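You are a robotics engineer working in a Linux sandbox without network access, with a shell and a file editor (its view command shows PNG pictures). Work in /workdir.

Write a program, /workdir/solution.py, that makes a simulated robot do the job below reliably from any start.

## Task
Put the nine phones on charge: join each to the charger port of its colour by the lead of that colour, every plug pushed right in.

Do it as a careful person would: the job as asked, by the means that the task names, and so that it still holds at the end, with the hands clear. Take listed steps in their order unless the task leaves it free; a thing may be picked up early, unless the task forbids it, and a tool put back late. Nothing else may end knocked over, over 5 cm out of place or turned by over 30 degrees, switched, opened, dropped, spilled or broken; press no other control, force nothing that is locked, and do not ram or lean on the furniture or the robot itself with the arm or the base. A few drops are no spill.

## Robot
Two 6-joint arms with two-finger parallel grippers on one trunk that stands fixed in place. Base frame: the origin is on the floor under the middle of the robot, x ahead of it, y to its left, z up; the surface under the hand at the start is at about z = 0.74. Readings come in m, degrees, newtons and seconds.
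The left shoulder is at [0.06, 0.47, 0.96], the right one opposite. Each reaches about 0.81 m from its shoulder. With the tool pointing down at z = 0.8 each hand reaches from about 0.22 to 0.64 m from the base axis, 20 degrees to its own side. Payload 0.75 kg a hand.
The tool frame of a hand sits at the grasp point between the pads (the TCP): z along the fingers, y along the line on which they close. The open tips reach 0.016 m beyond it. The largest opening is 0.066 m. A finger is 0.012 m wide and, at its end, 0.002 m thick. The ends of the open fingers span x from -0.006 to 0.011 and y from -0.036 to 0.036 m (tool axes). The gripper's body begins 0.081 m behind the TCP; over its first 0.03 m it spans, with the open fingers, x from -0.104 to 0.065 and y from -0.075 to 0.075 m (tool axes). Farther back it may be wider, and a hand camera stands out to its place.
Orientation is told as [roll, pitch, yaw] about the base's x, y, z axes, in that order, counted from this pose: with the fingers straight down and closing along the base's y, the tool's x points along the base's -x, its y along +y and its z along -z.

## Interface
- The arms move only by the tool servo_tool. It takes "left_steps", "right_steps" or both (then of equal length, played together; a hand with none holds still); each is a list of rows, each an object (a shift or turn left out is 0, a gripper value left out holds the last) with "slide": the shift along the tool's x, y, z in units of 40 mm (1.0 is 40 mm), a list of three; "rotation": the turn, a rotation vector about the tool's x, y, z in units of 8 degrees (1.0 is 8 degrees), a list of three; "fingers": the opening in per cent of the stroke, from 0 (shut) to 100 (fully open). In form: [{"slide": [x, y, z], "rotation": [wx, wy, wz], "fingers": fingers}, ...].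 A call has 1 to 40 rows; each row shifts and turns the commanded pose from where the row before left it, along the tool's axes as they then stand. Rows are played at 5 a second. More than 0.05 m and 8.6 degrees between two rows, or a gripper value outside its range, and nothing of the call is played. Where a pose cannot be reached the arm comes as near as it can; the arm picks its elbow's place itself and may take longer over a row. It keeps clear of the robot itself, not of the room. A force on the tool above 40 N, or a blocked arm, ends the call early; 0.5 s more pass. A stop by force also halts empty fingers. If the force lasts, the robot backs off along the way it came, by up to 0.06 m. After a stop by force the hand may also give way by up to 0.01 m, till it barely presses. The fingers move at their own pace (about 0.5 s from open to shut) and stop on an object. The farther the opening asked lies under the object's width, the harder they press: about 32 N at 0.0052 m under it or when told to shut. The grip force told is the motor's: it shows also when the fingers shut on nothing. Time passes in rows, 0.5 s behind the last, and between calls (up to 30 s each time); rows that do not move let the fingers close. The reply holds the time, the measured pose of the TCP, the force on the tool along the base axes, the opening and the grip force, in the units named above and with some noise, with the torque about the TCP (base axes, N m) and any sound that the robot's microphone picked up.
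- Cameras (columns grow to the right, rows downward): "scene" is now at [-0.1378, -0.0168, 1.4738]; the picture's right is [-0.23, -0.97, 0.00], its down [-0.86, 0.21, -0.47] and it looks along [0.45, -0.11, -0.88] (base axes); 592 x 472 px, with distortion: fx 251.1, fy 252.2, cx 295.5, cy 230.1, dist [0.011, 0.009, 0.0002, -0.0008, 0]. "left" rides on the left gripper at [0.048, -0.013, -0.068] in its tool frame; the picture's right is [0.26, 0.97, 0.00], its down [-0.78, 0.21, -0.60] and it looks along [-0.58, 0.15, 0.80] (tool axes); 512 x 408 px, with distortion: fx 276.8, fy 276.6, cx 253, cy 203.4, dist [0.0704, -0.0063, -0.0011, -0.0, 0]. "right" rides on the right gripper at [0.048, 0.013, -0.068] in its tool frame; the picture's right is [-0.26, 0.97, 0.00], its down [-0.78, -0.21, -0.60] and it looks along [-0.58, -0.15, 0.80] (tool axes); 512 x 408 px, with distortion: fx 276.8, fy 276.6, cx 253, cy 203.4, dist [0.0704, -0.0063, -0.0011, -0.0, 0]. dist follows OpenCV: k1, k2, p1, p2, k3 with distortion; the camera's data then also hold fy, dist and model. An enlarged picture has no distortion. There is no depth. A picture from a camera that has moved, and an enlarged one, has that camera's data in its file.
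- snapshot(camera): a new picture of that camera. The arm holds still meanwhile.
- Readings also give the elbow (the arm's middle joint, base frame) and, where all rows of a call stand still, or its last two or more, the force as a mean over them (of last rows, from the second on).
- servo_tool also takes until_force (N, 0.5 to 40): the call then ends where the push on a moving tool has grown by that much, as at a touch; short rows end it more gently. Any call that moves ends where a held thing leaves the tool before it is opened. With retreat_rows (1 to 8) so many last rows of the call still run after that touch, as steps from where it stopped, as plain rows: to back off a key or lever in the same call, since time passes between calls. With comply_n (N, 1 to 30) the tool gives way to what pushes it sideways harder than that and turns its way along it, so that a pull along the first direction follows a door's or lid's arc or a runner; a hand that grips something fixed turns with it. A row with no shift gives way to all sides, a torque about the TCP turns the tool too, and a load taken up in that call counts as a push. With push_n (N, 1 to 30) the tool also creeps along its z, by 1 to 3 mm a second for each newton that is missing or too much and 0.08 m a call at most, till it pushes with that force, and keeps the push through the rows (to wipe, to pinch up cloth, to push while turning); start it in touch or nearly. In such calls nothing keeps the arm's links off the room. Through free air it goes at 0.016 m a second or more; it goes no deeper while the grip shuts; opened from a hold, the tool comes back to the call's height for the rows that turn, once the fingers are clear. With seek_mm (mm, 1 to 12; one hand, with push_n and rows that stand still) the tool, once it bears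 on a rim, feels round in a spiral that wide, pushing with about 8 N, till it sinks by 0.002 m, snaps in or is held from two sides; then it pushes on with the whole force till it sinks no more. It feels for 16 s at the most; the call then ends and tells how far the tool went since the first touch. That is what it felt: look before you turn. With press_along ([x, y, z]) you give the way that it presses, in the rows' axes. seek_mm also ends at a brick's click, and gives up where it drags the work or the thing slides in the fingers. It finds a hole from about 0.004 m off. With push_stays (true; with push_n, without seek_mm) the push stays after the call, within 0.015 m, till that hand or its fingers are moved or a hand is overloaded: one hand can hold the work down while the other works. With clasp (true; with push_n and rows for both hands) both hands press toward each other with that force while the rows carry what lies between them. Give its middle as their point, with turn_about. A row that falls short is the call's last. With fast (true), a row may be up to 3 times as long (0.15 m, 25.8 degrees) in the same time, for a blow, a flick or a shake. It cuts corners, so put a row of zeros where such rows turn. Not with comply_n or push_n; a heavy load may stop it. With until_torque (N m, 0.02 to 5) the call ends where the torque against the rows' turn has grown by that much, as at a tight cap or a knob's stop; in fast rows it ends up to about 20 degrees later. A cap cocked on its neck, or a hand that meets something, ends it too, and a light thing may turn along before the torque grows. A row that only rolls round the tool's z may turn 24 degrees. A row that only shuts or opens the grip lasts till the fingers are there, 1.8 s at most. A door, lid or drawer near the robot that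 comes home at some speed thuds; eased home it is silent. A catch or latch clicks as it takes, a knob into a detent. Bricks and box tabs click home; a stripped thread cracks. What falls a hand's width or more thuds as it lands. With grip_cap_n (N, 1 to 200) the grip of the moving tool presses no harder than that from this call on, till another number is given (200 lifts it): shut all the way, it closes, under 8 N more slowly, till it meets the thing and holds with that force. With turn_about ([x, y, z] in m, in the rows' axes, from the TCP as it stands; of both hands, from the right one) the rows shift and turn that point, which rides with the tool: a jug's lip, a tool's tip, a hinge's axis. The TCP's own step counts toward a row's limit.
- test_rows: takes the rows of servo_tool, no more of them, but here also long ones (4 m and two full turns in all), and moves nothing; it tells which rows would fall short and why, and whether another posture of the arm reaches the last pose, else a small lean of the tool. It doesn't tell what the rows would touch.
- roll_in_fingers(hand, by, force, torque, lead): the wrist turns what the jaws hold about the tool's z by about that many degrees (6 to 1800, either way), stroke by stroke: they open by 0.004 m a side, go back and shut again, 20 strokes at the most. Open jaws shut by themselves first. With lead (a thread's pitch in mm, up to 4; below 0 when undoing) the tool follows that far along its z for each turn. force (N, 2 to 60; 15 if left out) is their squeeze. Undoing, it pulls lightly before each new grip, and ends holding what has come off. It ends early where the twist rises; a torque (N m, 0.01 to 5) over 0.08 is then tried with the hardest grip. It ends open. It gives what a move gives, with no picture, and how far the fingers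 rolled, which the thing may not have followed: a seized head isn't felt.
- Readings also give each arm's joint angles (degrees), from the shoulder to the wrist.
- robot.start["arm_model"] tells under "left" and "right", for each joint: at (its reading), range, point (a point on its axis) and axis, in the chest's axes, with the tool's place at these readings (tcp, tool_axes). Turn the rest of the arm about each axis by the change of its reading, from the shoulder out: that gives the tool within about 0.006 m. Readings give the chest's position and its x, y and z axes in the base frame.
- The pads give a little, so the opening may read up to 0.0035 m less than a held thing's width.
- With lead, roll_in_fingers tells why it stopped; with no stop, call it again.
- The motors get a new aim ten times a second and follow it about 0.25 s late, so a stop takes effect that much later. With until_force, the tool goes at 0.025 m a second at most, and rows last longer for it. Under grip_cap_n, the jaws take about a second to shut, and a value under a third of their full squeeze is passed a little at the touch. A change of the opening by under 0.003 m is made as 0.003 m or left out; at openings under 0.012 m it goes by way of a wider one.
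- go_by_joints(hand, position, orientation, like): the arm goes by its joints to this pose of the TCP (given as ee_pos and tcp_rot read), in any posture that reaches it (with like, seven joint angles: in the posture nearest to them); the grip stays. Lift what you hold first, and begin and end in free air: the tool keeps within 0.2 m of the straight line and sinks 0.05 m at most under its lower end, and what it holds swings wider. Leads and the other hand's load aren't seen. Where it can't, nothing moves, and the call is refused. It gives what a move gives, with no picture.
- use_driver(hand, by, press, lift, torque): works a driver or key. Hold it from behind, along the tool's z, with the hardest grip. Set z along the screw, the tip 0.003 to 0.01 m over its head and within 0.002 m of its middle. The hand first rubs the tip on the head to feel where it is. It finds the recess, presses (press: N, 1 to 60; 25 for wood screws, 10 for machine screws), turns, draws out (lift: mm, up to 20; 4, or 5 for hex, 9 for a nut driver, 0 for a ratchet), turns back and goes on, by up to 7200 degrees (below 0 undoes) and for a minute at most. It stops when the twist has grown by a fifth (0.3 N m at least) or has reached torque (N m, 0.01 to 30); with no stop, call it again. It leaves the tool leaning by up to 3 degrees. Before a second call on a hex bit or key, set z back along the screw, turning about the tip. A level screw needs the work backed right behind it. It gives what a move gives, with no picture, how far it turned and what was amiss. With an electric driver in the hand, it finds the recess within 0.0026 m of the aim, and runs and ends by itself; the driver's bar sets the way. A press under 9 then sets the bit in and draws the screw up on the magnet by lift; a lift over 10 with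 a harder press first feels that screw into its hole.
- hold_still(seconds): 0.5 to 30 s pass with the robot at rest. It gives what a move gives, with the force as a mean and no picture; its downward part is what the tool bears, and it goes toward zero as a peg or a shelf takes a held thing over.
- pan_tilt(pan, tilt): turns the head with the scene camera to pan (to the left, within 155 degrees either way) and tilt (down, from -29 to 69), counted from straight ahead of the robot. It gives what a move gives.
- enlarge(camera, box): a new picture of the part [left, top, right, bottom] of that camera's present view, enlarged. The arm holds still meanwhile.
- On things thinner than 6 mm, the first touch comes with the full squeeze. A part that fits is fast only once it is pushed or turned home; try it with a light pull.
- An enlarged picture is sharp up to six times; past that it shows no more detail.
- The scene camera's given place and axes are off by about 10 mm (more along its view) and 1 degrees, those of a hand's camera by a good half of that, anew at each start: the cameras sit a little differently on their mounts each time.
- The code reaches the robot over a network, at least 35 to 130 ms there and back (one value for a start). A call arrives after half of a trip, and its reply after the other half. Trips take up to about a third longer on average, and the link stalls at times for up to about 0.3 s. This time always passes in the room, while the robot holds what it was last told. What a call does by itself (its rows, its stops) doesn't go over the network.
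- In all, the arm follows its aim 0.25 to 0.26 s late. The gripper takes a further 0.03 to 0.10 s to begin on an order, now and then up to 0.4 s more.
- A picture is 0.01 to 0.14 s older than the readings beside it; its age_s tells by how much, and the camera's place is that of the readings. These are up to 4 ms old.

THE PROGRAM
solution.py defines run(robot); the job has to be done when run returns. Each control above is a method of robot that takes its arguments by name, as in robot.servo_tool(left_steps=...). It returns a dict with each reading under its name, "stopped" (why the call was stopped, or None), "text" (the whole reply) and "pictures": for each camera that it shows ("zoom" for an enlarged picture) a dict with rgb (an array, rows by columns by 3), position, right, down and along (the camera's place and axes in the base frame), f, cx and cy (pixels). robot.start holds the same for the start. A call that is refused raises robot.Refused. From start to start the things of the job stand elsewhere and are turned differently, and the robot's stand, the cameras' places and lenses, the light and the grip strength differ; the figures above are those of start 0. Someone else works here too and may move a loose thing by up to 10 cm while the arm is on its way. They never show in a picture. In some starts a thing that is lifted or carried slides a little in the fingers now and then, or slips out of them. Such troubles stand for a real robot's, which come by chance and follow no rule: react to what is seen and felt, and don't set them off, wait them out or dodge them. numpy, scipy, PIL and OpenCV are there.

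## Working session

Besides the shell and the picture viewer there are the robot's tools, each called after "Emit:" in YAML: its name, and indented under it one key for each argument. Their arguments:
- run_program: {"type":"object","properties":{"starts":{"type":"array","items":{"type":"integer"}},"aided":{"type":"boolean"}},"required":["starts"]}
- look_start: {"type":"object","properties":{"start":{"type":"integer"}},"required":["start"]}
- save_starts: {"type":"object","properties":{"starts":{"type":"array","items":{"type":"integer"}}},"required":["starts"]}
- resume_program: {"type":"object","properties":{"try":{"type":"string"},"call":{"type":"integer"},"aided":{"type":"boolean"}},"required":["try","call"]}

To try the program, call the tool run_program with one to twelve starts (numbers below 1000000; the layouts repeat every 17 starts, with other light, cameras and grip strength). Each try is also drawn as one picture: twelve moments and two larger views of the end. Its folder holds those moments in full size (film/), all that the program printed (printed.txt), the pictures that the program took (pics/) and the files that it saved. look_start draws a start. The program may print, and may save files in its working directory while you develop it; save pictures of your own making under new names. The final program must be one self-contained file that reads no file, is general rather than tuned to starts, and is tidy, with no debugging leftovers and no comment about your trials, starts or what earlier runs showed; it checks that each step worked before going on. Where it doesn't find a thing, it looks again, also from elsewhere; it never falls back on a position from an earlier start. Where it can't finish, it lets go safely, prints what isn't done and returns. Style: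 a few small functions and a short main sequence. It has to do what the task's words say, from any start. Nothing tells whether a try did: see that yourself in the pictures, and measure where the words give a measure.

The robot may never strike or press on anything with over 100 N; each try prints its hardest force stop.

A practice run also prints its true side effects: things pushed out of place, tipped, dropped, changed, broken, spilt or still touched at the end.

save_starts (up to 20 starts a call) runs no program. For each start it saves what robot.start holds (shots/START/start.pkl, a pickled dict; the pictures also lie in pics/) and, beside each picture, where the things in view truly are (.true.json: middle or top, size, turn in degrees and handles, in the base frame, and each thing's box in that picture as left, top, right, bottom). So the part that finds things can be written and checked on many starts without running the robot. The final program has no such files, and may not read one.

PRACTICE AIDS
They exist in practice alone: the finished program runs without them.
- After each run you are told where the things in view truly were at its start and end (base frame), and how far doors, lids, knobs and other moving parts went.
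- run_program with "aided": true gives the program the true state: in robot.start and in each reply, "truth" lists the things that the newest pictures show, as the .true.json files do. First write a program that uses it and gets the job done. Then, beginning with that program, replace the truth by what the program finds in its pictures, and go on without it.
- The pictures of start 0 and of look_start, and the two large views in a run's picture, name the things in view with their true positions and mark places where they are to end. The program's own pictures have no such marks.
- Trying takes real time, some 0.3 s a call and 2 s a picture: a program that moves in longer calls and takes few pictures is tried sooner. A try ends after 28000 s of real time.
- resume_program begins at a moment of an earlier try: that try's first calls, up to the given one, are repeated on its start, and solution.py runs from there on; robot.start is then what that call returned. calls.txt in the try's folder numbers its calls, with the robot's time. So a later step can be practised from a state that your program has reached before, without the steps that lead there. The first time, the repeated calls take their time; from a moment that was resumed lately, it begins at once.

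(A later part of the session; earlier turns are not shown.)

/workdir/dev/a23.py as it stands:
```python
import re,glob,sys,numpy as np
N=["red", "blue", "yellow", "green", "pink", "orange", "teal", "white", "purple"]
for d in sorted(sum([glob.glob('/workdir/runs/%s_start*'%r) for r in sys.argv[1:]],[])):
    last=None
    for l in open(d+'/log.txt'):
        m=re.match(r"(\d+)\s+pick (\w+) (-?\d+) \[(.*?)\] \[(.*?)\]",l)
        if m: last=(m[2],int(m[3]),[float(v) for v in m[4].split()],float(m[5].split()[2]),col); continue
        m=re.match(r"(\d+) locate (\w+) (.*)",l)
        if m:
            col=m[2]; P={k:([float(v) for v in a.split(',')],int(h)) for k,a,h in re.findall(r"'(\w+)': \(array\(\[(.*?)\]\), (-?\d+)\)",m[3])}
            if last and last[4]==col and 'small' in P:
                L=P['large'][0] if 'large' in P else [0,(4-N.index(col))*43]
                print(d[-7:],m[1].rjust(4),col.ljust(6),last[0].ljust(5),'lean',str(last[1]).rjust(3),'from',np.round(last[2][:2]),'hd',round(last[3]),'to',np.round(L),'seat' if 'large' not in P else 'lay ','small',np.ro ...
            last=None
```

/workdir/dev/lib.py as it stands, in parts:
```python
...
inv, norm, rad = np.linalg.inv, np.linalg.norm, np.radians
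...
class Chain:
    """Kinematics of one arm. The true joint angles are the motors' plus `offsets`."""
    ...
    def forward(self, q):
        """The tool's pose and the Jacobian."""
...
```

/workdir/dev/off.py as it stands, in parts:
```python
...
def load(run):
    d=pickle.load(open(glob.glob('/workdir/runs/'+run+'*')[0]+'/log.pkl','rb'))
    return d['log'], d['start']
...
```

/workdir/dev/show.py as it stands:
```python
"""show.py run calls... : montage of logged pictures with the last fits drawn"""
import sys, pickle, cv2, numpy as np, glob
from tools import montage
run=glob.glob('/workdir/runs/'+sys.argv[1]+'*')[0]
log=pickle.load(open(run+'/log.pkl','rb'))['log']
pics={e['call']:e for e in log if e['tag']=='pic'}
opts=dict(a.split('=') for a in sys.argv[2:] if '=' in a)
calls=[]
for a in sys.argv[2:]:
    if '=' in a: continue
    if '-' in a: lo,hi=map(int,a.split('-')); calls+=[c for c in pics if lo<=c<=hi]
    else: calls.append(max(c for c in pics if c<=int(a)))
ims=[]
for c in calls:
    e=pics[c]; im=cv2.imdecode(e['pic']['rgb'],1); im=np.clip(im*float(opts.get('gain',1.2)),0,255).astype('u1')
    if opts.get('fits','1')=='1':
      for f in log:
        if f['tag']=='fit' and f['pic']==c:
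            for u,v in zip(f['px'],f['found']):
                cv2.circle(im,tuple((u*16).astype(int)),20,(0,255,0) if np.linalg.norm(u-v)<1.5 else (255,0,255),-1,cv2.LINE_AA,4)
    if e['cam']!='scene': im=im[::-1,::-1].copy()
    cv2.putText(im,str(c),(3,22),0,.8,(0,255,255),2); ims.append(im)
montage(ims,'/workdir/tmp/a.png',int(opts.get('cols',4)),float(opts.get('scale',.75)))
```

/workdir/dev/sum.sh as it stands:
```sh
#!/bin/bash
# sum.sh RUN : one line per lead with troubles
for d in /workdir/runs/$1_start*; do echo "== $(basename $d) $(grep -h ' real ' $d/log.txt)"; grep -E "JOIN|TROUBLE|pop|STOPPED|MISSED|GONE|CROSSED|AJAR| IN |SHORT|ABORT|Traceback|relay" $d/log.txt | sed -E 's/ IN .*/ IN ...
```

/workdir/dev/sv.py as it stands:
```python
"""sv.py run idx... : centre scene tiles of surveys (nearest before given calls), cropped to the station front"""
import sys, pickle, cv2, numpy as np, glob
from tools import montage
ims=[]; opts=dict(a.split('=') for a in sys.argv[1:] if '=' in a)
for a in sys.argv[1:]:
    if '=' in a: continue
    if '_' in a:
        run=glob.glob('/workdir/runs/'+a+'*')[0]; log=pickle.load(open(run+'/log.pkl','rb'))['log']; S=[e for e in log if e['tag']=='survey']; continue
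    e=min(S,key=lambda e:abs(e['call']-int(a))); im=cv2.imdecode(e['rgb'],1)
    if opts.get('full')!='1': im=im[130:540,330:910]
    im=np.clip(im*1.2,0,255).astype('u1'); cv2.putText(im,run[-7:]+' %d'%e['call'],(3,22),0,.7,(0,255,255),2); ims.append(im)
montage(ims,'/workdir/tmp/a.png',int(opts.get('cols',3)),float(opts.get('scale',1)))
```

```bash
cd /workdir; dev/sum.sh 028; cd dev; python a23.py 028 | cut -c1-130
```

```text
== 028_start50 1095 real 2127 cpu 91
(orange) (orange) (teal) (teal) 149 red: m m + m m + 265 blue: + m m + 365 yellow: (yellow) m m 446 TEXT 533.9 heard: pop + 448 SHORT [ 7.24 0.27 -0.65 3.69 0.69 -0.21] 449 ! left arm fell short 450 yellow: + + 543 green: (white) + + 648 pink: + + 730 orange: + + 812 teal: + 871 ! teal small sits badly in the fingers 878 teal: + 914 white: + + 991 purple: (purple) + + 
== 028_start53 989 real 1899 cpu 82
(white) (teal) (teal) 119 red: + + 201 blue: (blue) + m + 312 yellow: + + 394 green: m + m m + 502 pink: + + 583 orange: + + 668 teal: m m m + + 775 white: + m m + 876 purple: 886 TROUBLE no grip fits 887 purple: (purple) + + 
== 028_start54 1117 real 2194 cpu 94
(white) (teal) (teal) 95 TROUBLE no grip fits 99 red: (teal) + + 201 blue: (blue) 217 TROUBLE something is in the way beside the blue large 218 blue: (blue) + m + 327 yellow: 347 CROSSED 351 CROSSED 355 CROSSED m m + 402 TROUBLE no grip fits 402 yellow: 405 TROUBLE no grip fits 405 yellow: 416 TEXT 484.3 heard: pop + + 493 green: (green) m + m + 616 pink: (pink) + + 716 orange: m m + + 813 teal: + 875 ! teal small sits badly in the fingers 882 teal: + 917 white: + m m m + 1024 purple: + m + 
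== 028_start63 1489 real 2986 cpu 106
43 red: (white) 52 TROUBLE no grip fits 53 red: (white) (white) + + 173 blue: (blue) + m m m + 299 yellow: 319 CROSSED m m m + + 409 green: (green) + + 510 pink: (pink) m m + m + 642 orange: 663 CROSSED 667 CROSSED m m m + m + 769 teal: 791 CROSSED 795 CROSSED 799 CROSSED m m m m m m m m m m m m 940 ! teal large does not go in 947 teal: + 1010 ! teal small sits badly in the fingers 1017 teal: 1030 TEXT 1171.6 heard: pop 1033 TEXT 1176.9 heard: pop, pop 1044 ! port for the teal large is not in view 1051 teal: 1081 ! port for the teal large is not in view 1088 teal: + + 1193 GONE the orange large 1201 white: + + 1279 purple: + + 1363 orange: 1384 ! orange lead is not in view 1385 orange: 1405 ! orange lead is not in view 1406 orange: 1426 ! orange lead is not in view 1427 orange: 1447 ! orange lead is not in view 1448 orange: 1468 ! orange lead is not in view 1469 orange: 1489 ! orange lead is not in view 1489 ABORTED 
start50   79 orange left  lean  30 from [239. 309.] hd 1 to [-62.  76.] lay  small [-13. -67.] -18 
start50  100 orange right lean  30 from [-60.  75.] hd -6 to [ -90. -497.] lay  small [-16. -60.] -18 
start50  127 teal   left  lean  30 from [  1. 433.] hd 29 to [-61.  77.] lay  small [ -0. -53.] -6 
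start50  149 teal   right lean  30 from [-61.  77.] hd -3 to [ 234. -452.] lay  small [-13. -69.] -24 
start50  213 red    left  lean  30 from [-104.  303.] hd -15 to [  0 172] seat small [ -54. -117.] -42 
start50  312 blue   right lean  10 from [  39. -289.] hd 3 to [  0 129] seat small [ -60. -129.] -48 
start50  394 yellow left  lean  10 from [-75. 421.] hd -29 to [-61. 317.] lay  small [-22. -82.] -30 
start50  456 yellow left  lean  30 from [-60. 316.] hd -6 to [-79.  44.] lay  small [ -3. -42.] 6 
start50  496 yellow right lean  30 from [-77.  40.] hd -1 to [ 0 86] seat small [ -53. -113.] -36 
start50  572 white  right lean  10 from [-48. -74.] hd 26 to [  86. -497.] lay  small [-35. -81.] -36 
start50  615 green  right lean  20 from [ 105. -345.] hd 12 to [ 0 43] seat small [ -50. -116.] -36 
start50  697 pink   right lean  10 from [ -19. -266.] hd 18 to [0 0] seat small [ -58. -120.] -42 
start50  779 orange right lean  35 from [ -86. -498.] hd -9 to [  0 -43] seat small [ -56. -107.] -36 
start50  856 teal   right lean  30 from [ 241. -454.] hd -6 to [  0 -86] seat small [ -50. -103.] -36 
start50  881 teal   right lean  30 from [ -47. -197.] hd -36 to [  0 -86] seat small [-32. -75.] -18 
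start50  959 white  right lean  20 from [  90. -497.] hd -9 to [   0 -129] seat small [ -54. -117.] -42 
start50 1019 purple right lean   0 from [ -89. -351.] hd -9 to [ -91. -207.] lay  small [-23. -76.] -30 
start50 1061 purple right lean  30 from [ -88. -213.] hd -8 to [   0 -172] seat small [ -67. -121.] -48 
start53   73 white  right lean  25 from [-84.  50.] hd 16 to [ 236. -491.] lay  small [-21. -83.] -30 
start53   98 teal   left  lean  25 from [144. 439.] hd 17 to [-51.   4.] lay  small [-46. -87.] -42 
start53  119 teal   right lean  10 from [-49.   2.] hd -12 to [  28. -495.] lay  small [-17. -70.] -24 
start53  167 red    left  lean  10 from [-101.  311.] hd -27 to [  0 172] seat small [ -66. -129.] -48 
start53  228 blue   right lean  20 from [ 149. -266.] hd 17 to [-59.   3.] lay  small [-18. -83.] -24 
start53  269 blue   left  lean  30 from [-58.   4.] hd -3 to [  0 129] seat small [ -60. -119.] -42 
start53  361 yellow left  lean  30 from [-34. 381.] hd 6 to [ 0 86] seat small [ -61. -113.] -36 
start53  449 green  right lean  20 from [ 138. -398.] hd 11 to [ 0 43] seat small [ -50. -117.] -36 
start53  549 pink   right lean  30 from [-117. -153.] hd 21 to [0 0] seat small [ -64. -131.] -54 
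start53  632 orange left  lean  40 from [ 67. 328.] hd 4 to [  0 -43] seat small [-32. -78.] -18 
start53  742 teal   right lean  10 from [  29. -496.] hd -8 to [  0 -86] seat small [ -50. -110.] -36 
start53  824 white  right lean  25 from [ 238. -493.] hd -6 to [   0 -129] seat small [ -47. -122.] -36 
start53  915 purple right lean   0 from [ -61. -345.] hd 13 to [ -89. -211.] lay  small [-48. -89.] -42 
start53  957 purple right lean  30 from [ -89. -211.] hd -11 to [   0 -172] seat small [ -44. -120.] -36 
start54   69 white  right lean  30 from [-81. -34.] hd 12 to [ 217. -478.] lay  small [-25. -83.] -30 
start54   92 teal   left  lean  30 from [ 90. 458.] hd 28 to [-59.   3.] lay  small [-41. -60.] -36 
start54  125 teal   right lean  10 from [-98. -57.] hd -34 to [ -45. -516.] lay  small [ 20. -24.] 30 <<<
start54  168 red    left  lean  30 from [-39. 182.] hd -2 to [  0 172] seat small [ -58. -125.] -42 
start54  224 blue   right lean  30 from [  37. -307.] hd -22 to [  42. -305.] lay  small [-20. -38.] -24 
start54  246 blue   right lean  25 from [  38. -306.] hd -22 to [-62.   1.] lay  small [-22. -89.] -30 
start54  285 blue   left  lean  30 from [-60.   1.] hd -2 to [  0 129] seat small [ -52. -116.] -36 
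start54  402 yellow left  lean  10 from [-25. 381.] hd -13 to [ 0 86] seat small [-11.  15.] 36 <<<
start54  520 green  right lean  30 from [ 198. -403.] hd -26 to [-59. -14.] lay  small [-19. -74.] -24 
start54  571 green  left  lean  30 from [-57. -14.] hd -4 to [ 0 43] seat small [ -56. -112.] -42 
start54  643 pink   right lean  10 from [-127. -167.] hd 34 to [-60. -47.] lay  small [-28. -79.] -30 
start54  683 pink   left  lean  30 from [-60. -47.] hd -6 to [0 0] seat small [ -43. -107.] -36 
start54  780 orange left  lean  30 from [116. 318.] hd 14 to [  0 -43] seat small [ -50. -102.] -36 
start54  860 teal   right lean  30 from [ -54. -512.] hd 17 to [  0 -86] seat small [-61. -99.] -48 
start54  885 teal   right lean  30 from [ -58. -196.] hd -40 to [  0 -86] seat small [-27. -79.] -24 
start54  963 white  right lean  30 from [ 209. -477.] hd -5 to [   0 -129] seat small [ -83. -130.] -54 
start54 1073 purple right lean  10 from [-133. -383.] hd 20 to [   0 -172] seat small [ -62. -124.] -48 
start63   79 white  left  lean  30 from [-57.  66.] hd 17 to [-62. -61.] lay  small [-25. -80.] -30 
start63   99 white  right lean  30 from [-61. -60.] hd -7 to [ 176. -450.] lay  small [-29. -76.] -30 
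start63  141 red    left  lean  30 from [-47. 193.] hd 7 to [  0 172] seat small [ -52. -125.] -42 
start63  202 blue   right lean  30 from [  51. -302.] hd -11 to [-78.  -8.] lay  small [ 17. -56.] 18 
start63  243 blue   left  lean  30 from [-74.  -6.] hd 19 to [  0 129] seat small [ -76. -125.] -54 
start63  377 yellow left  lean  10 from [-62. 445.] hd 20 to [ 0 86] seat small [ -44. -105.] -30 
start63  436 green  right lean  20 from [  67. -352.] hd 17 to [-62. -74.] lay  small [-28. -89.] -30 
start63  476 green  left  lean  30 from [-58. -75.] hd -5 to [ 0 43] seat small [ -66. -127.] -48 
start63  537 pink   right lean  30 from [-158. -207.] hd 21 to [-60. -64.] lay  small [-30. -82.] -30 
start63  597 pink   left  lean  30 from [-58. -64.] hd -7 to [0 0] seat small [ -48. -111.] -36 
start63  725 orange left  lean  20 from [ 85. 303.] hd -7 to [  0 -43] seat small [ -70. -119.] -42 
start63  953 teal   left  lean  30 from [194. 375.] hd 3 to [ -36. -126.] lay  small [ 6. 60.] 48 <<<
start63  995 teal   right lean  30 from [ -32. -127.] hd -16 to [  0 -86] seat small [ -59. -131.] -48 
start63 1057 teal   right lean  30 from [ -55. -222.] hd -45 to [ -38. -123.] lay  small [-15. -78.] -24 
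start63 1094 teal   right lean  30 from [ -35. -125.] hd -13 to [ -48. -129.] lay  small [-10. -67.] -24 
start63 1135 teal   right lean  30 from [ -36. -133.] hd -15 to [  0 -86] seat small [ -50. -117.] -36 
start63 1247 white  right lean  30 from [ 181. -451.] hd -7 to [   0 -129] seat small [ -54. -118.] -36 
start63 1328 purple right lean  25 from [-141. -360.] hd 12 to [   0 -172] seat small [ -58. -123.] -48 
```

View /workdir/runs/028_start54/film.png

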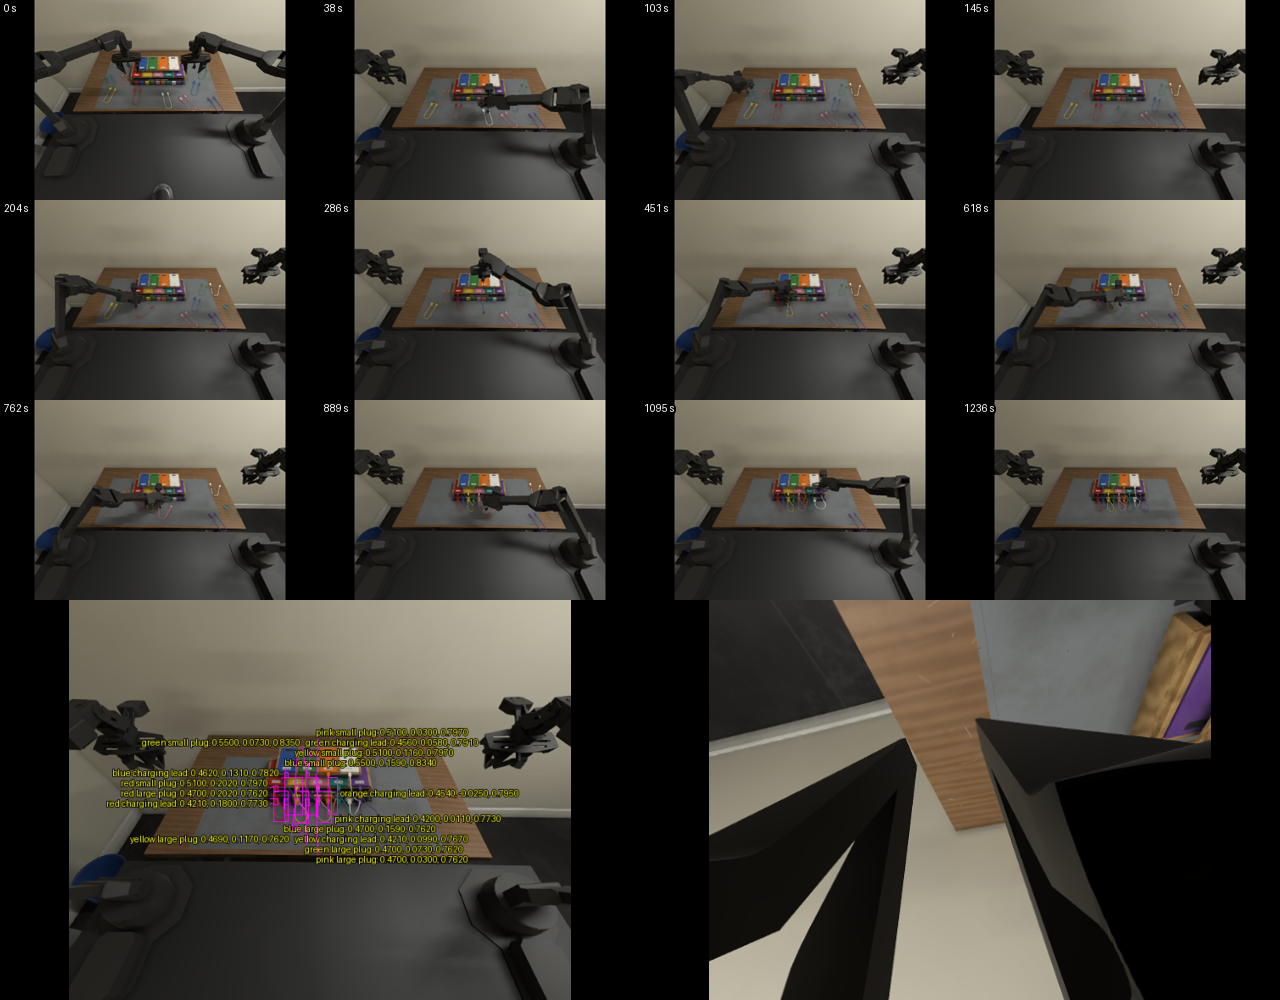

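```bash
cd /workdir/dev; python sv.py 028_start54 347 351 355 028_start63 319 323 663 667 671 791 795 799 953 cols=4 scale=.8; cp ../tmp/a.png ../tmp/b.png; cp -r ../src ../old/src_028
```

```text
(no output)
```

View /workdir/tmp/b.png

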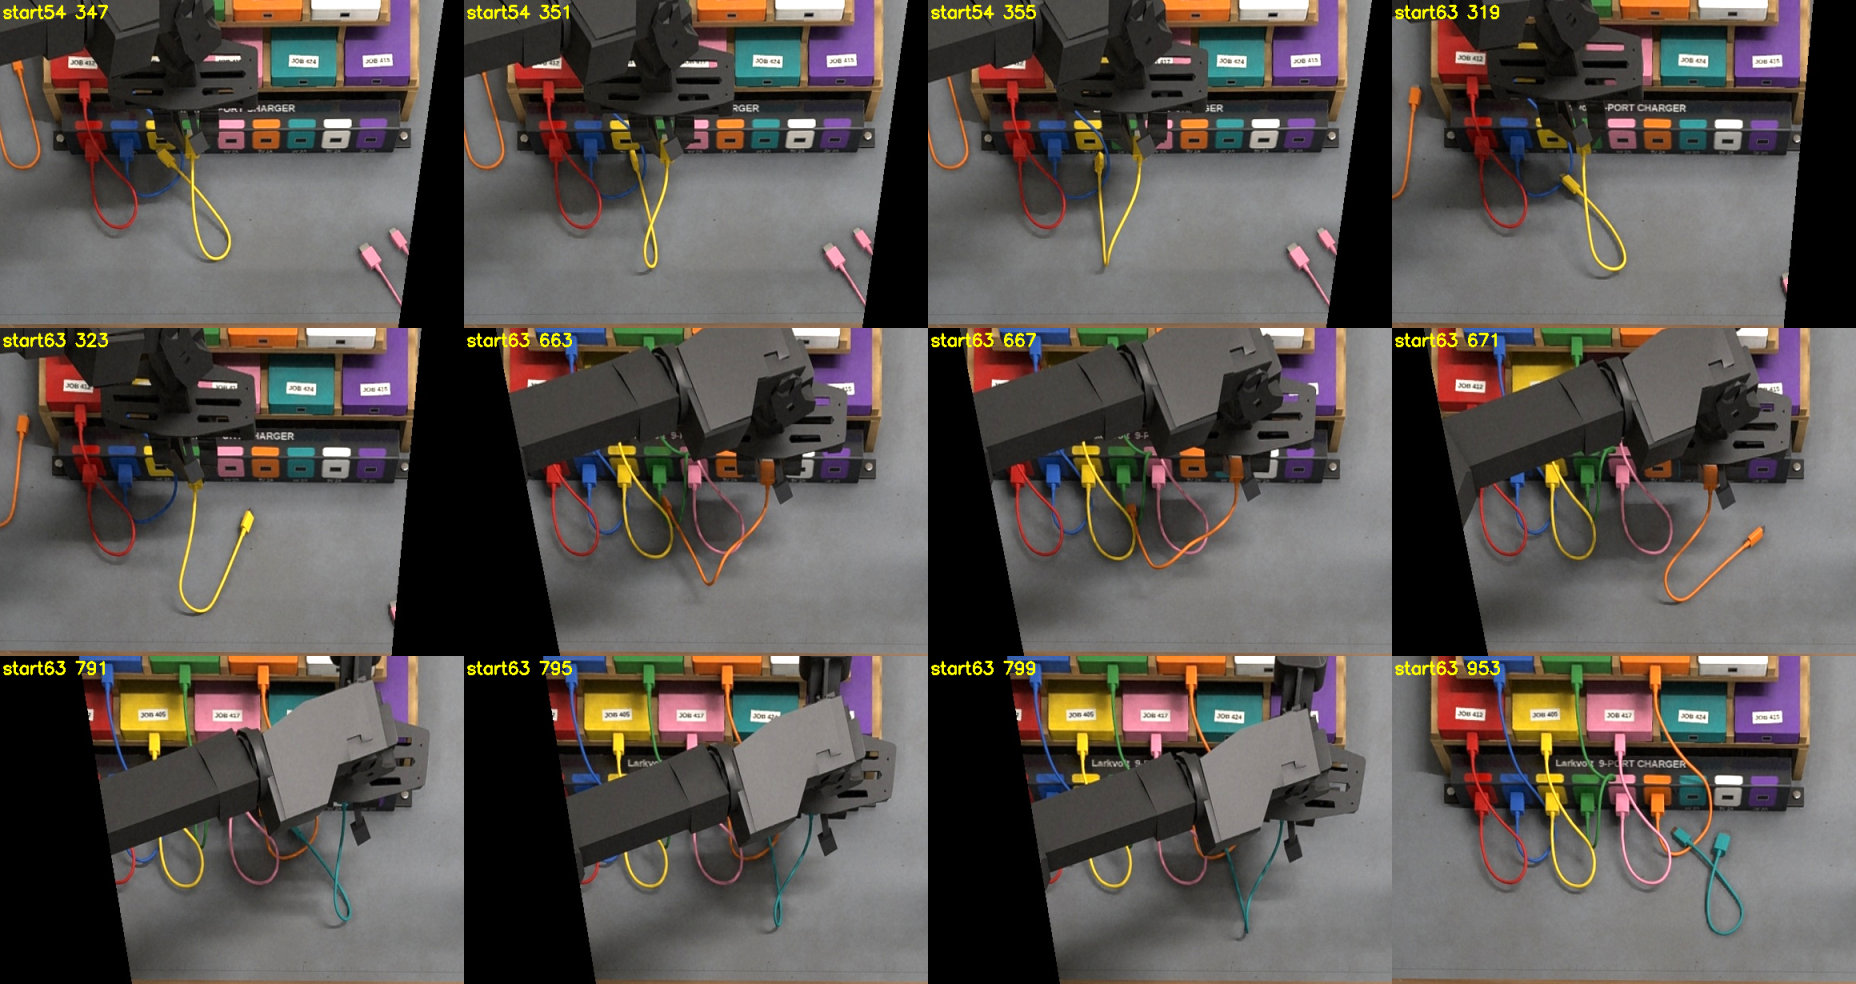

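```bash
cd /workdir/dev; awk '$1>=396 && $1<=452' ../runs/028_start50/log.txt | cut -c1-150 | grep -vE " fit |gap" ; echo; awk '$1>=856 && $1<=900' ../runs/028_start50/log.txt | cut -c1-150 | grep -vE "gap|press"; awk '$1>=860 && $1<=878' ../runs/028_start54/log.txt | cut -c1-150; python show.py 028_start50 860-872 882-895 cols=4
```

```text
397    spot 0.9 [ 1.01 -0.95 -1.11]
397   pick left 30 [-60.08 315.93 -18.09] [ 0.19  4.11 -6.06]
401    at grip [-0.83  0.26 -0.07 -0.19 -0.2  -0.06] [0.6, -1.4, 2.8]
409    held 1.0 [ 0.87  0.08  0.1  -0.17 -1.15  0.19] 0.0149
411    port 1.0 0.93 [ 0.87 -0.3  -0.71  0.11 -0.01 -0.  ] nose [-24.56  -5.24  -3.51]
413    port 1.0 0.86 [ 0.78  0.02 -0.27  0.11 -0.02 -0.  ] nose [-12.79  -2.28  -1.41]
422    press 5 [ 2.22 -3.02  3.19] [-11.5, 14.7, 3.4] 0
423 MISSED (0, 0)
430    press 5 [ 1.98 -2.34  1.36] [-13.1, 15.6, 3.8] 0
431    press 9 [ 2.04 -2.39  1.21] [-15.4, 14.7, 2.7] 0
432    press 13 [ 2.04 -2.4   1.31] [-17.2, 8.3, 3.2] 0
433 MISSED (0, 0)
440    press 5 [ 2.56 -0.67 -0.84] [-12.2, 15.0, 1.8] 0
441    press 9 [ 2.92 -0.28 -0.9 ] [-15.7, 15.0, 1.6] 0
442    press 13 [ 4.84  0.56 -0.95] [-14.4, 2.9, 1.2] 0
443    press 17 [ 6.68  0.54 -1.11] [-21.3, 15.7, 0.1] 0
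444    press 21 [ 8.52  0.61 -1.26] [-19.9, 12.2, -2.7] 0
445   TEXT 531.9 heard: snap
445    press 25 [11.53  0.96 -1.56] [-28.0, 13.5, -0.7] 1
446   TEXT 533.9 heard: pop
446    IN [-76.11 -47.53  -7.69]
448 SHORT [ 7.24  0.27 -0.65  3.69  0.69 -0.21]
449 TROUBLE the left arm fell short
450 === JOIN yellow 543.5 446.2

856 locate teal {'small': (array([ -49.97, -188.83]), -36)}
859    fit 0.83 [ 2.24  0.41 -2.48 -0.89 -3.05 -1.01]
859    spot 0.89 [ 3.19 -7.79 -2.48]
859   pick right 30 [ -46.6  -196.55  -20.2 ] [ -1.78  -2.69 -35.65]
861    fit 0.72 [ 0.17 -0.36  0.6   0.23 -0.25  0.1 ]
865    at grip [-2.57 -1.03 -1.01  0.36 -0.32  0.06] [-2.4, -3.2, 8.9]
871    held 0.8 [-1.86 -0.07  1.79  0.14  3.55  0.19] 0.0109
871 TROUBLE the teal small plug sits badly in the fingers
878 === JOIN teal 638.7 1021.2
881 locate teal {'small': (array([ -31.56, -161.07]), -18)}
884    fit 0.95 [ 0.41  0.37 -0.72 -0.16  0.47 -0.5 ]
884    spot 0.92 [ 1.58 -3.55 -0.72]
884   pick right 30 [ -29.89 -164.58  -18.45] [ -0.09   0.49 -17.15]
886    fit 0.98 [-0.44  0.02  0.04  0.19  0.2  -0.06]
889    at grip [-0.27  0.26  0.16 -0.1  -0.18  0.17] [-4.3, -4.9, 3.4]
894    held 0.84 [ 1.09 -0.14  0.31 -0.1  -1.81 -0.36] 0.0109
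896    port 1.0 1.0 [-0.07  0.84 -0.09  0.04 -0.03 -0.01] nose [-20.75   3.26  -3.97]
898    port 1.0 1.0 [ 0.09  0.02  0.1   0.05 -0.05 -0.02] nose [-12.65   2.98  -1.59]
860 locate teal {'small': (array([ -61.36, -185.38]), -48)}
863    fit 0.63 [ 10.01  -3.51 -11.56   1.32   3.57  -4.39]
863    spot 0.82 [  3.49 -11.12 -11.56]
863   pick right 30 [ -57.77 -196.46  -29.28] [  2.39   3.06 -39.85]
865    fit 0.48 [-6.64  3.02  7.36 -0.06  0.21 -0.73]
869    at grip [-3.89 -0.76 -0.98  0.32 -0.31  0.06] [-4.7, -8.8, 7.8]
875    held 0.87 [-2.21 -0.21  3.3  -0.41  5.91  0.36] 0.0108
875 TROUBLE the teal small plug sits badly in the fingers
```

View /workdir/tmp/a.png

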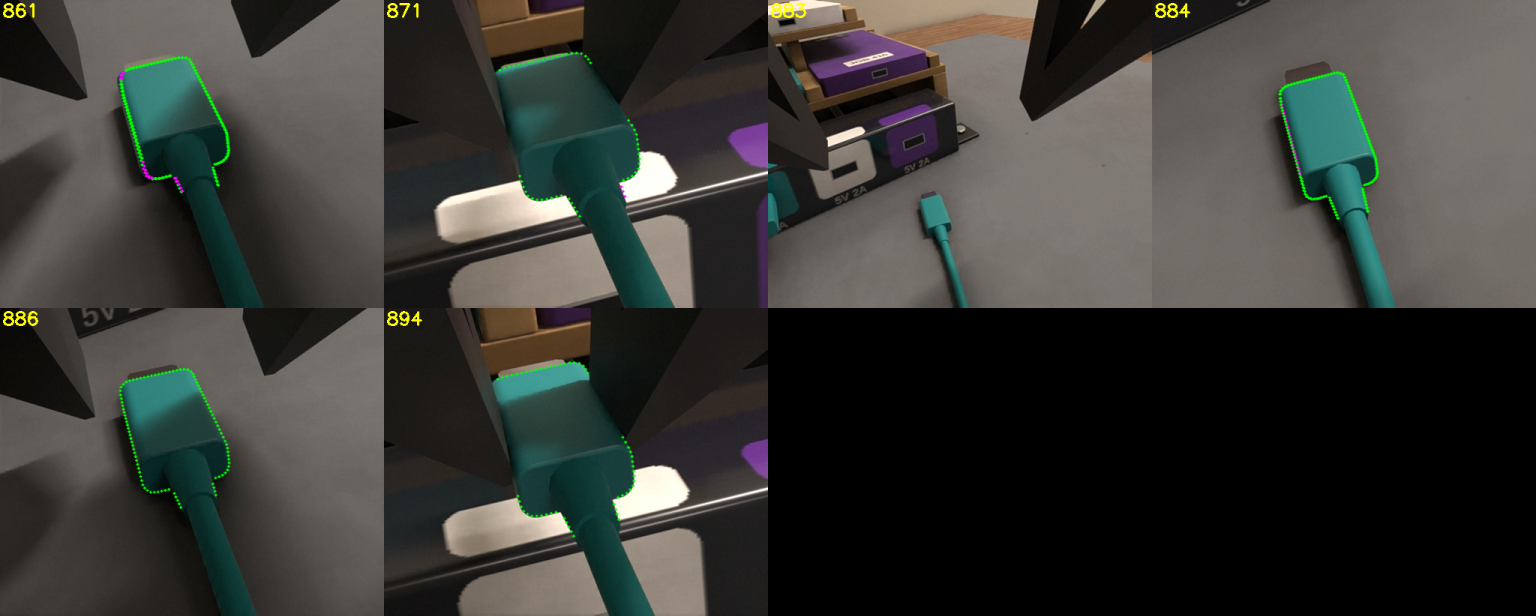

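```bash
cd /workdir/dev; cat > a25.py <<'EOF'
from off import *
import sys
log,start=load('028_start50')
ch=Chain(start,'left')
for e in log:
    if 440<=e['call']<=448:
        if e['tag']=='play':
            c=ch.forward(e['path'][-1])[0]; a=ch.forward(e['q'])[0]
            print(e['call'],'cmd',np.degrees(e['path'][-1]),'q',np.degrees(e['q']),'cmd-q mm',(c-a)[:3,3]*1e3,'cmd pos',c[:3,3]*1e3,len(e['path']),e['t'])
        if e['tag']=='reply' and e['call'] in(445,446): print({k:v for k,v in e['r'].items() if not k.startswith(('right','chest'))})
print(np.degrees(ch.low),np.degrees(ch.high))
rows=[]
for d in sorted(glob.glob('/workdir/runs/02[1348]_*')):
    log,start=load(d.split('/')[-1]); C={s:Chain(start,s) for s in('left','right')}
    P=[e for e in log if e['tag']=='play']
    for e,n in zip(P,P[1:]):
        ch=C[e['side']]; gap=norm((ch.forward(e['path'][-1])[0]-ch.forward(e['q'])[0])[:3,3])
        if gap>.05 and n['side']==e['side']: rows.append((round(gap*1e3),d[-11:],e['call'],e['side'],round(norm((ch.forward(n['path'][-1])[0]-ch.forward(n['q'])[0])[:3,3])*1e3),np.degrees(e['path'][-1]).round()))
rows.sort(key=lambda r:-r[0]); print(len(rows)); [print(*r) for r in rows[:30]]
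EOF
python a25.py; sed -n 440,449p ../runs/028_start50/calls.txt | cut -c1-250
```

```text
440 cmd [ 62.79  58.19  50.99 -34.22  59.02  71.26] q [ 64.57  58.99  52.55 -33.27  58.9   71.26] cmd-q mm [22.47  3.34 18.95] cmd pos [429.37 -37.56 801.25] 2 526.7
441 cmd [ 61.57  58.19  50.67 -34.67  58.99  71.14] q [ 64.56  59.24  52.04 -33.19  59.43  71.07] cmd-q mm [34.67  9.95 21.65] cmd pos [441.97 -30.65 803.95] 2 527.7
442 cmd [ 60.38  58.13  50.44 -35.15  58.94  71.08] q [ 64.36  59.21  52.15 -33.27  59.19  71.08] cmd-q mm [44.84 16.33 24.46] cmd pos [454.04 -23.47 806.66] 2 528.8
443 cmd [ 59.05  58.26  49.83 -35.55  58.99  70.78] q [ 64.2   59.33  51.97 -33.31  59.02  70.95] cmd-q mm [56.51 23.99 27.47] cmd pos [467.51 -15.81 809.47] 2 529.8
444 cmd [ 57.73  58.39  49.24 -35.95  59.03  70.48] q [ 64.05  59.47  51.77 -33.38  58.91  70.75] cmd-q mm [67.96 31.9  30.51] cmd pos [480.76  -7.8  812.31] 2 530.9
{'stopped': None, 'time': 531.9, 'left_ee_pos': [0.4158, -0.0394, 0.7815], 'left_tcp_rot': [5.3, -31.0, -9.6], 'left_contact_force': [-28.0, 13.5, -0.7], 'left_moment': [0.03, 0.16, -0.01], 'left_width': 0.0149, 'left_gripper_force': 23.8, 'left_joint angles': [63.8, 59.7, 0.0, 51.3, -33.3, 58.9, 70.6], 'left_elbow': [0.1882, 0.2111, 1.0601], "left joints allow a turn about the tool's z of": [240.0, -100.0], 'head pan, tilt': [-0.1, 50.0], 'heard': 'snap'}
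445 cmd [ 56.41  58.52  48.63 -36.35  59.07  70.19] q [ 63.75  59.75  51.25 -33.22  58.93  70.55] cmd-q mm [78.03 39.96 33.69] cmd pos [493.83   0.56 815.19] 2 531.9
{'stopped': None, 'time': 533.9, 'left_ee_pos': [0.3285, -0.0834, 0.7763], 'left_tcp_rot': [3.8, -28.0, -15.8], 'left_contact_force': [-2.1, -3.3, 0.0], 'left_moment': [0.08, -0.19, 0.12], 'left_width': 0.0149, 'left_gripper_force': 24.0, 'left_joint angles': [72.1, 59.5, 0.0, 51.8, -29.7, 59.3, 70.5], 'left_elbow': [0.1492, 0.1951, 1.061], "left joints allow a turn about the tool's z of": [240.0, -100.0], 'head pan, tilt': [-0.1, 50.0], 'heard': 'pop'}
446 cmd [ 63.79  58.37  50.21 -33.24  59.27  70.31] q [ 72.08  59.46  51.77 -29.67  59.34  70.44] cmd-q mm [90.82 36.96 25.95] cmd pos [419.32 -46.44 802.25] 4 533.9
447 cmd [ 63.79  58.37  50.21 -33.24  59.27  70.31] q [ 71.28  59.45  51.79 -29.62  59.83  70.5 ] cmd-q mm [83.42 31.46 26.15] cmd pos [419.32 -46.44 802.25] 3 535.4
448 cmd [ 72.1   52.94  51.3  -28.78  63.75  68.81] q [ 79.    55.4   51.68 -25.06  64.1   68.84] cmd-q mm [80.73 20.62 33.65] cmd pos [330.63 -86.88 845.45] 5 537.0
[-175. -104.   22. -135.    9. -175.] [175.  70. 178. 135. 126. 175.]
327
101 028_start50 446 left 93 [ 64.  58.  50. -33.  59.  70.]
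100 021_start38 1938 right 28 [ 51.  65.  37. -33.  61.  69.]
96 021_start47 554 right 20 [ 50.  60.  47. -33.  55.  75.]
94 024_start42 481 right 22 [ 46.  64.  28. -37.  62.  58.]
94 028_start50 445 left 101 [ 56.  59.  49. -36.  59.  70.]
93 028_start50 447 left 90 [ 64.  58.  50. -33.  59.  70.]
90 028_start50 448 left 5 [ 72.  53.  51. -29.  64.  69.]
88 028_start63 1127 right 22 [ 50.  57.  52. -37.  54.  67.]
86 021_start38 1937 right 100 [ 52.  64.  38. -32.  61.  70.]
85 021_start38 2811 right 16 [ 48.  48.  76. -78.  45. 110.]
85 021_start47 553 right 96 [ 51.  60.  47. -32.  55.  75.]
84 021_start35 512 right 22 [ 54.  65.  40. -43.  60.  74.]
84 021_start42 711 right 18 [ 47.  68.  25. -14.  74.  51.]
82 024_start42 480 right 94 [ 47.  64.  28. -37.  62.  58.]
81 024_start42 544 left 20 [ 52.  66.  35. -30.  62.  65.]
81 028_start50 444 left 94 [ 58.  58.  49. -36.  59.  70.]
81 028_start53 624 left 22 [ 60.  61.  48. -43.  58.  87.]
80 021_start35 596 left 19 [ 48.  58.  48. -23.  56.  68.]
80 024_start38 506 right 21 [ 52.  64.  39. -32.  61.  70.]
79 028_start50 361 right 19 [ 48.  56.  42. -27.  62.  62.]
78 024_start38 970 left 16 [ 39.  44.  72. -14.  50.  49.]
78 024_start42 441 right 21 [ 49.  62.  39. -20.  64.  56.]
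78 028_start63 1126 right 88 [ 51.  57.  53. -36.  54.  67.]
77 021_start47 587 left 20 [ 43.  58.  37. -27.  61.  56.]
77 028_start54 772 left 20 [ 52.  60.  48. -36.  56.  70.]
77 028_start63 1165 right 22 [ 49.  60.  41. -36.  60.  60.]
76 021_start38 2774 right 18 [ 48.  48.  72. -42.  44.  79.]
76 024_start38 982 left 16 [ 39.  44.  72. -14.  50.  49.]
76 028_start50 304 right 16 [49. 58. 46. -9. 65. 58.]
76 028_start53 441 right 15 [ 54.  57.  51. -21.  58.  71.]
440 526.7 s servo_tool
441 527.7 s servo_tool
442 528.8 s servo_tool
443 529.8 s servo_tool
444 530.9 s servo_tool
445 531.9 s servo_tool
446 533.9 s servo_tool
447 535.4 s servo_tool
448 537.0 s servo_tool
449 537.9 s go_by_joints
```

```bash
cd /workdir; ls; wc -l src/*.py
```

```text
__pycache__
build.sh
dev
old
pics
runs
shots
solution.py
src
start0
tmp
   84 src/a_geom.py
  226 src/b_arm.py
   72 src/c_model.py
  343 src/d_vision.py
   45 src/dbg.py
  100 src/e_hand.py
  311 src/f_work.py
   72 src/g_scene.py
  276 src/h_job.py
 1529 total
```

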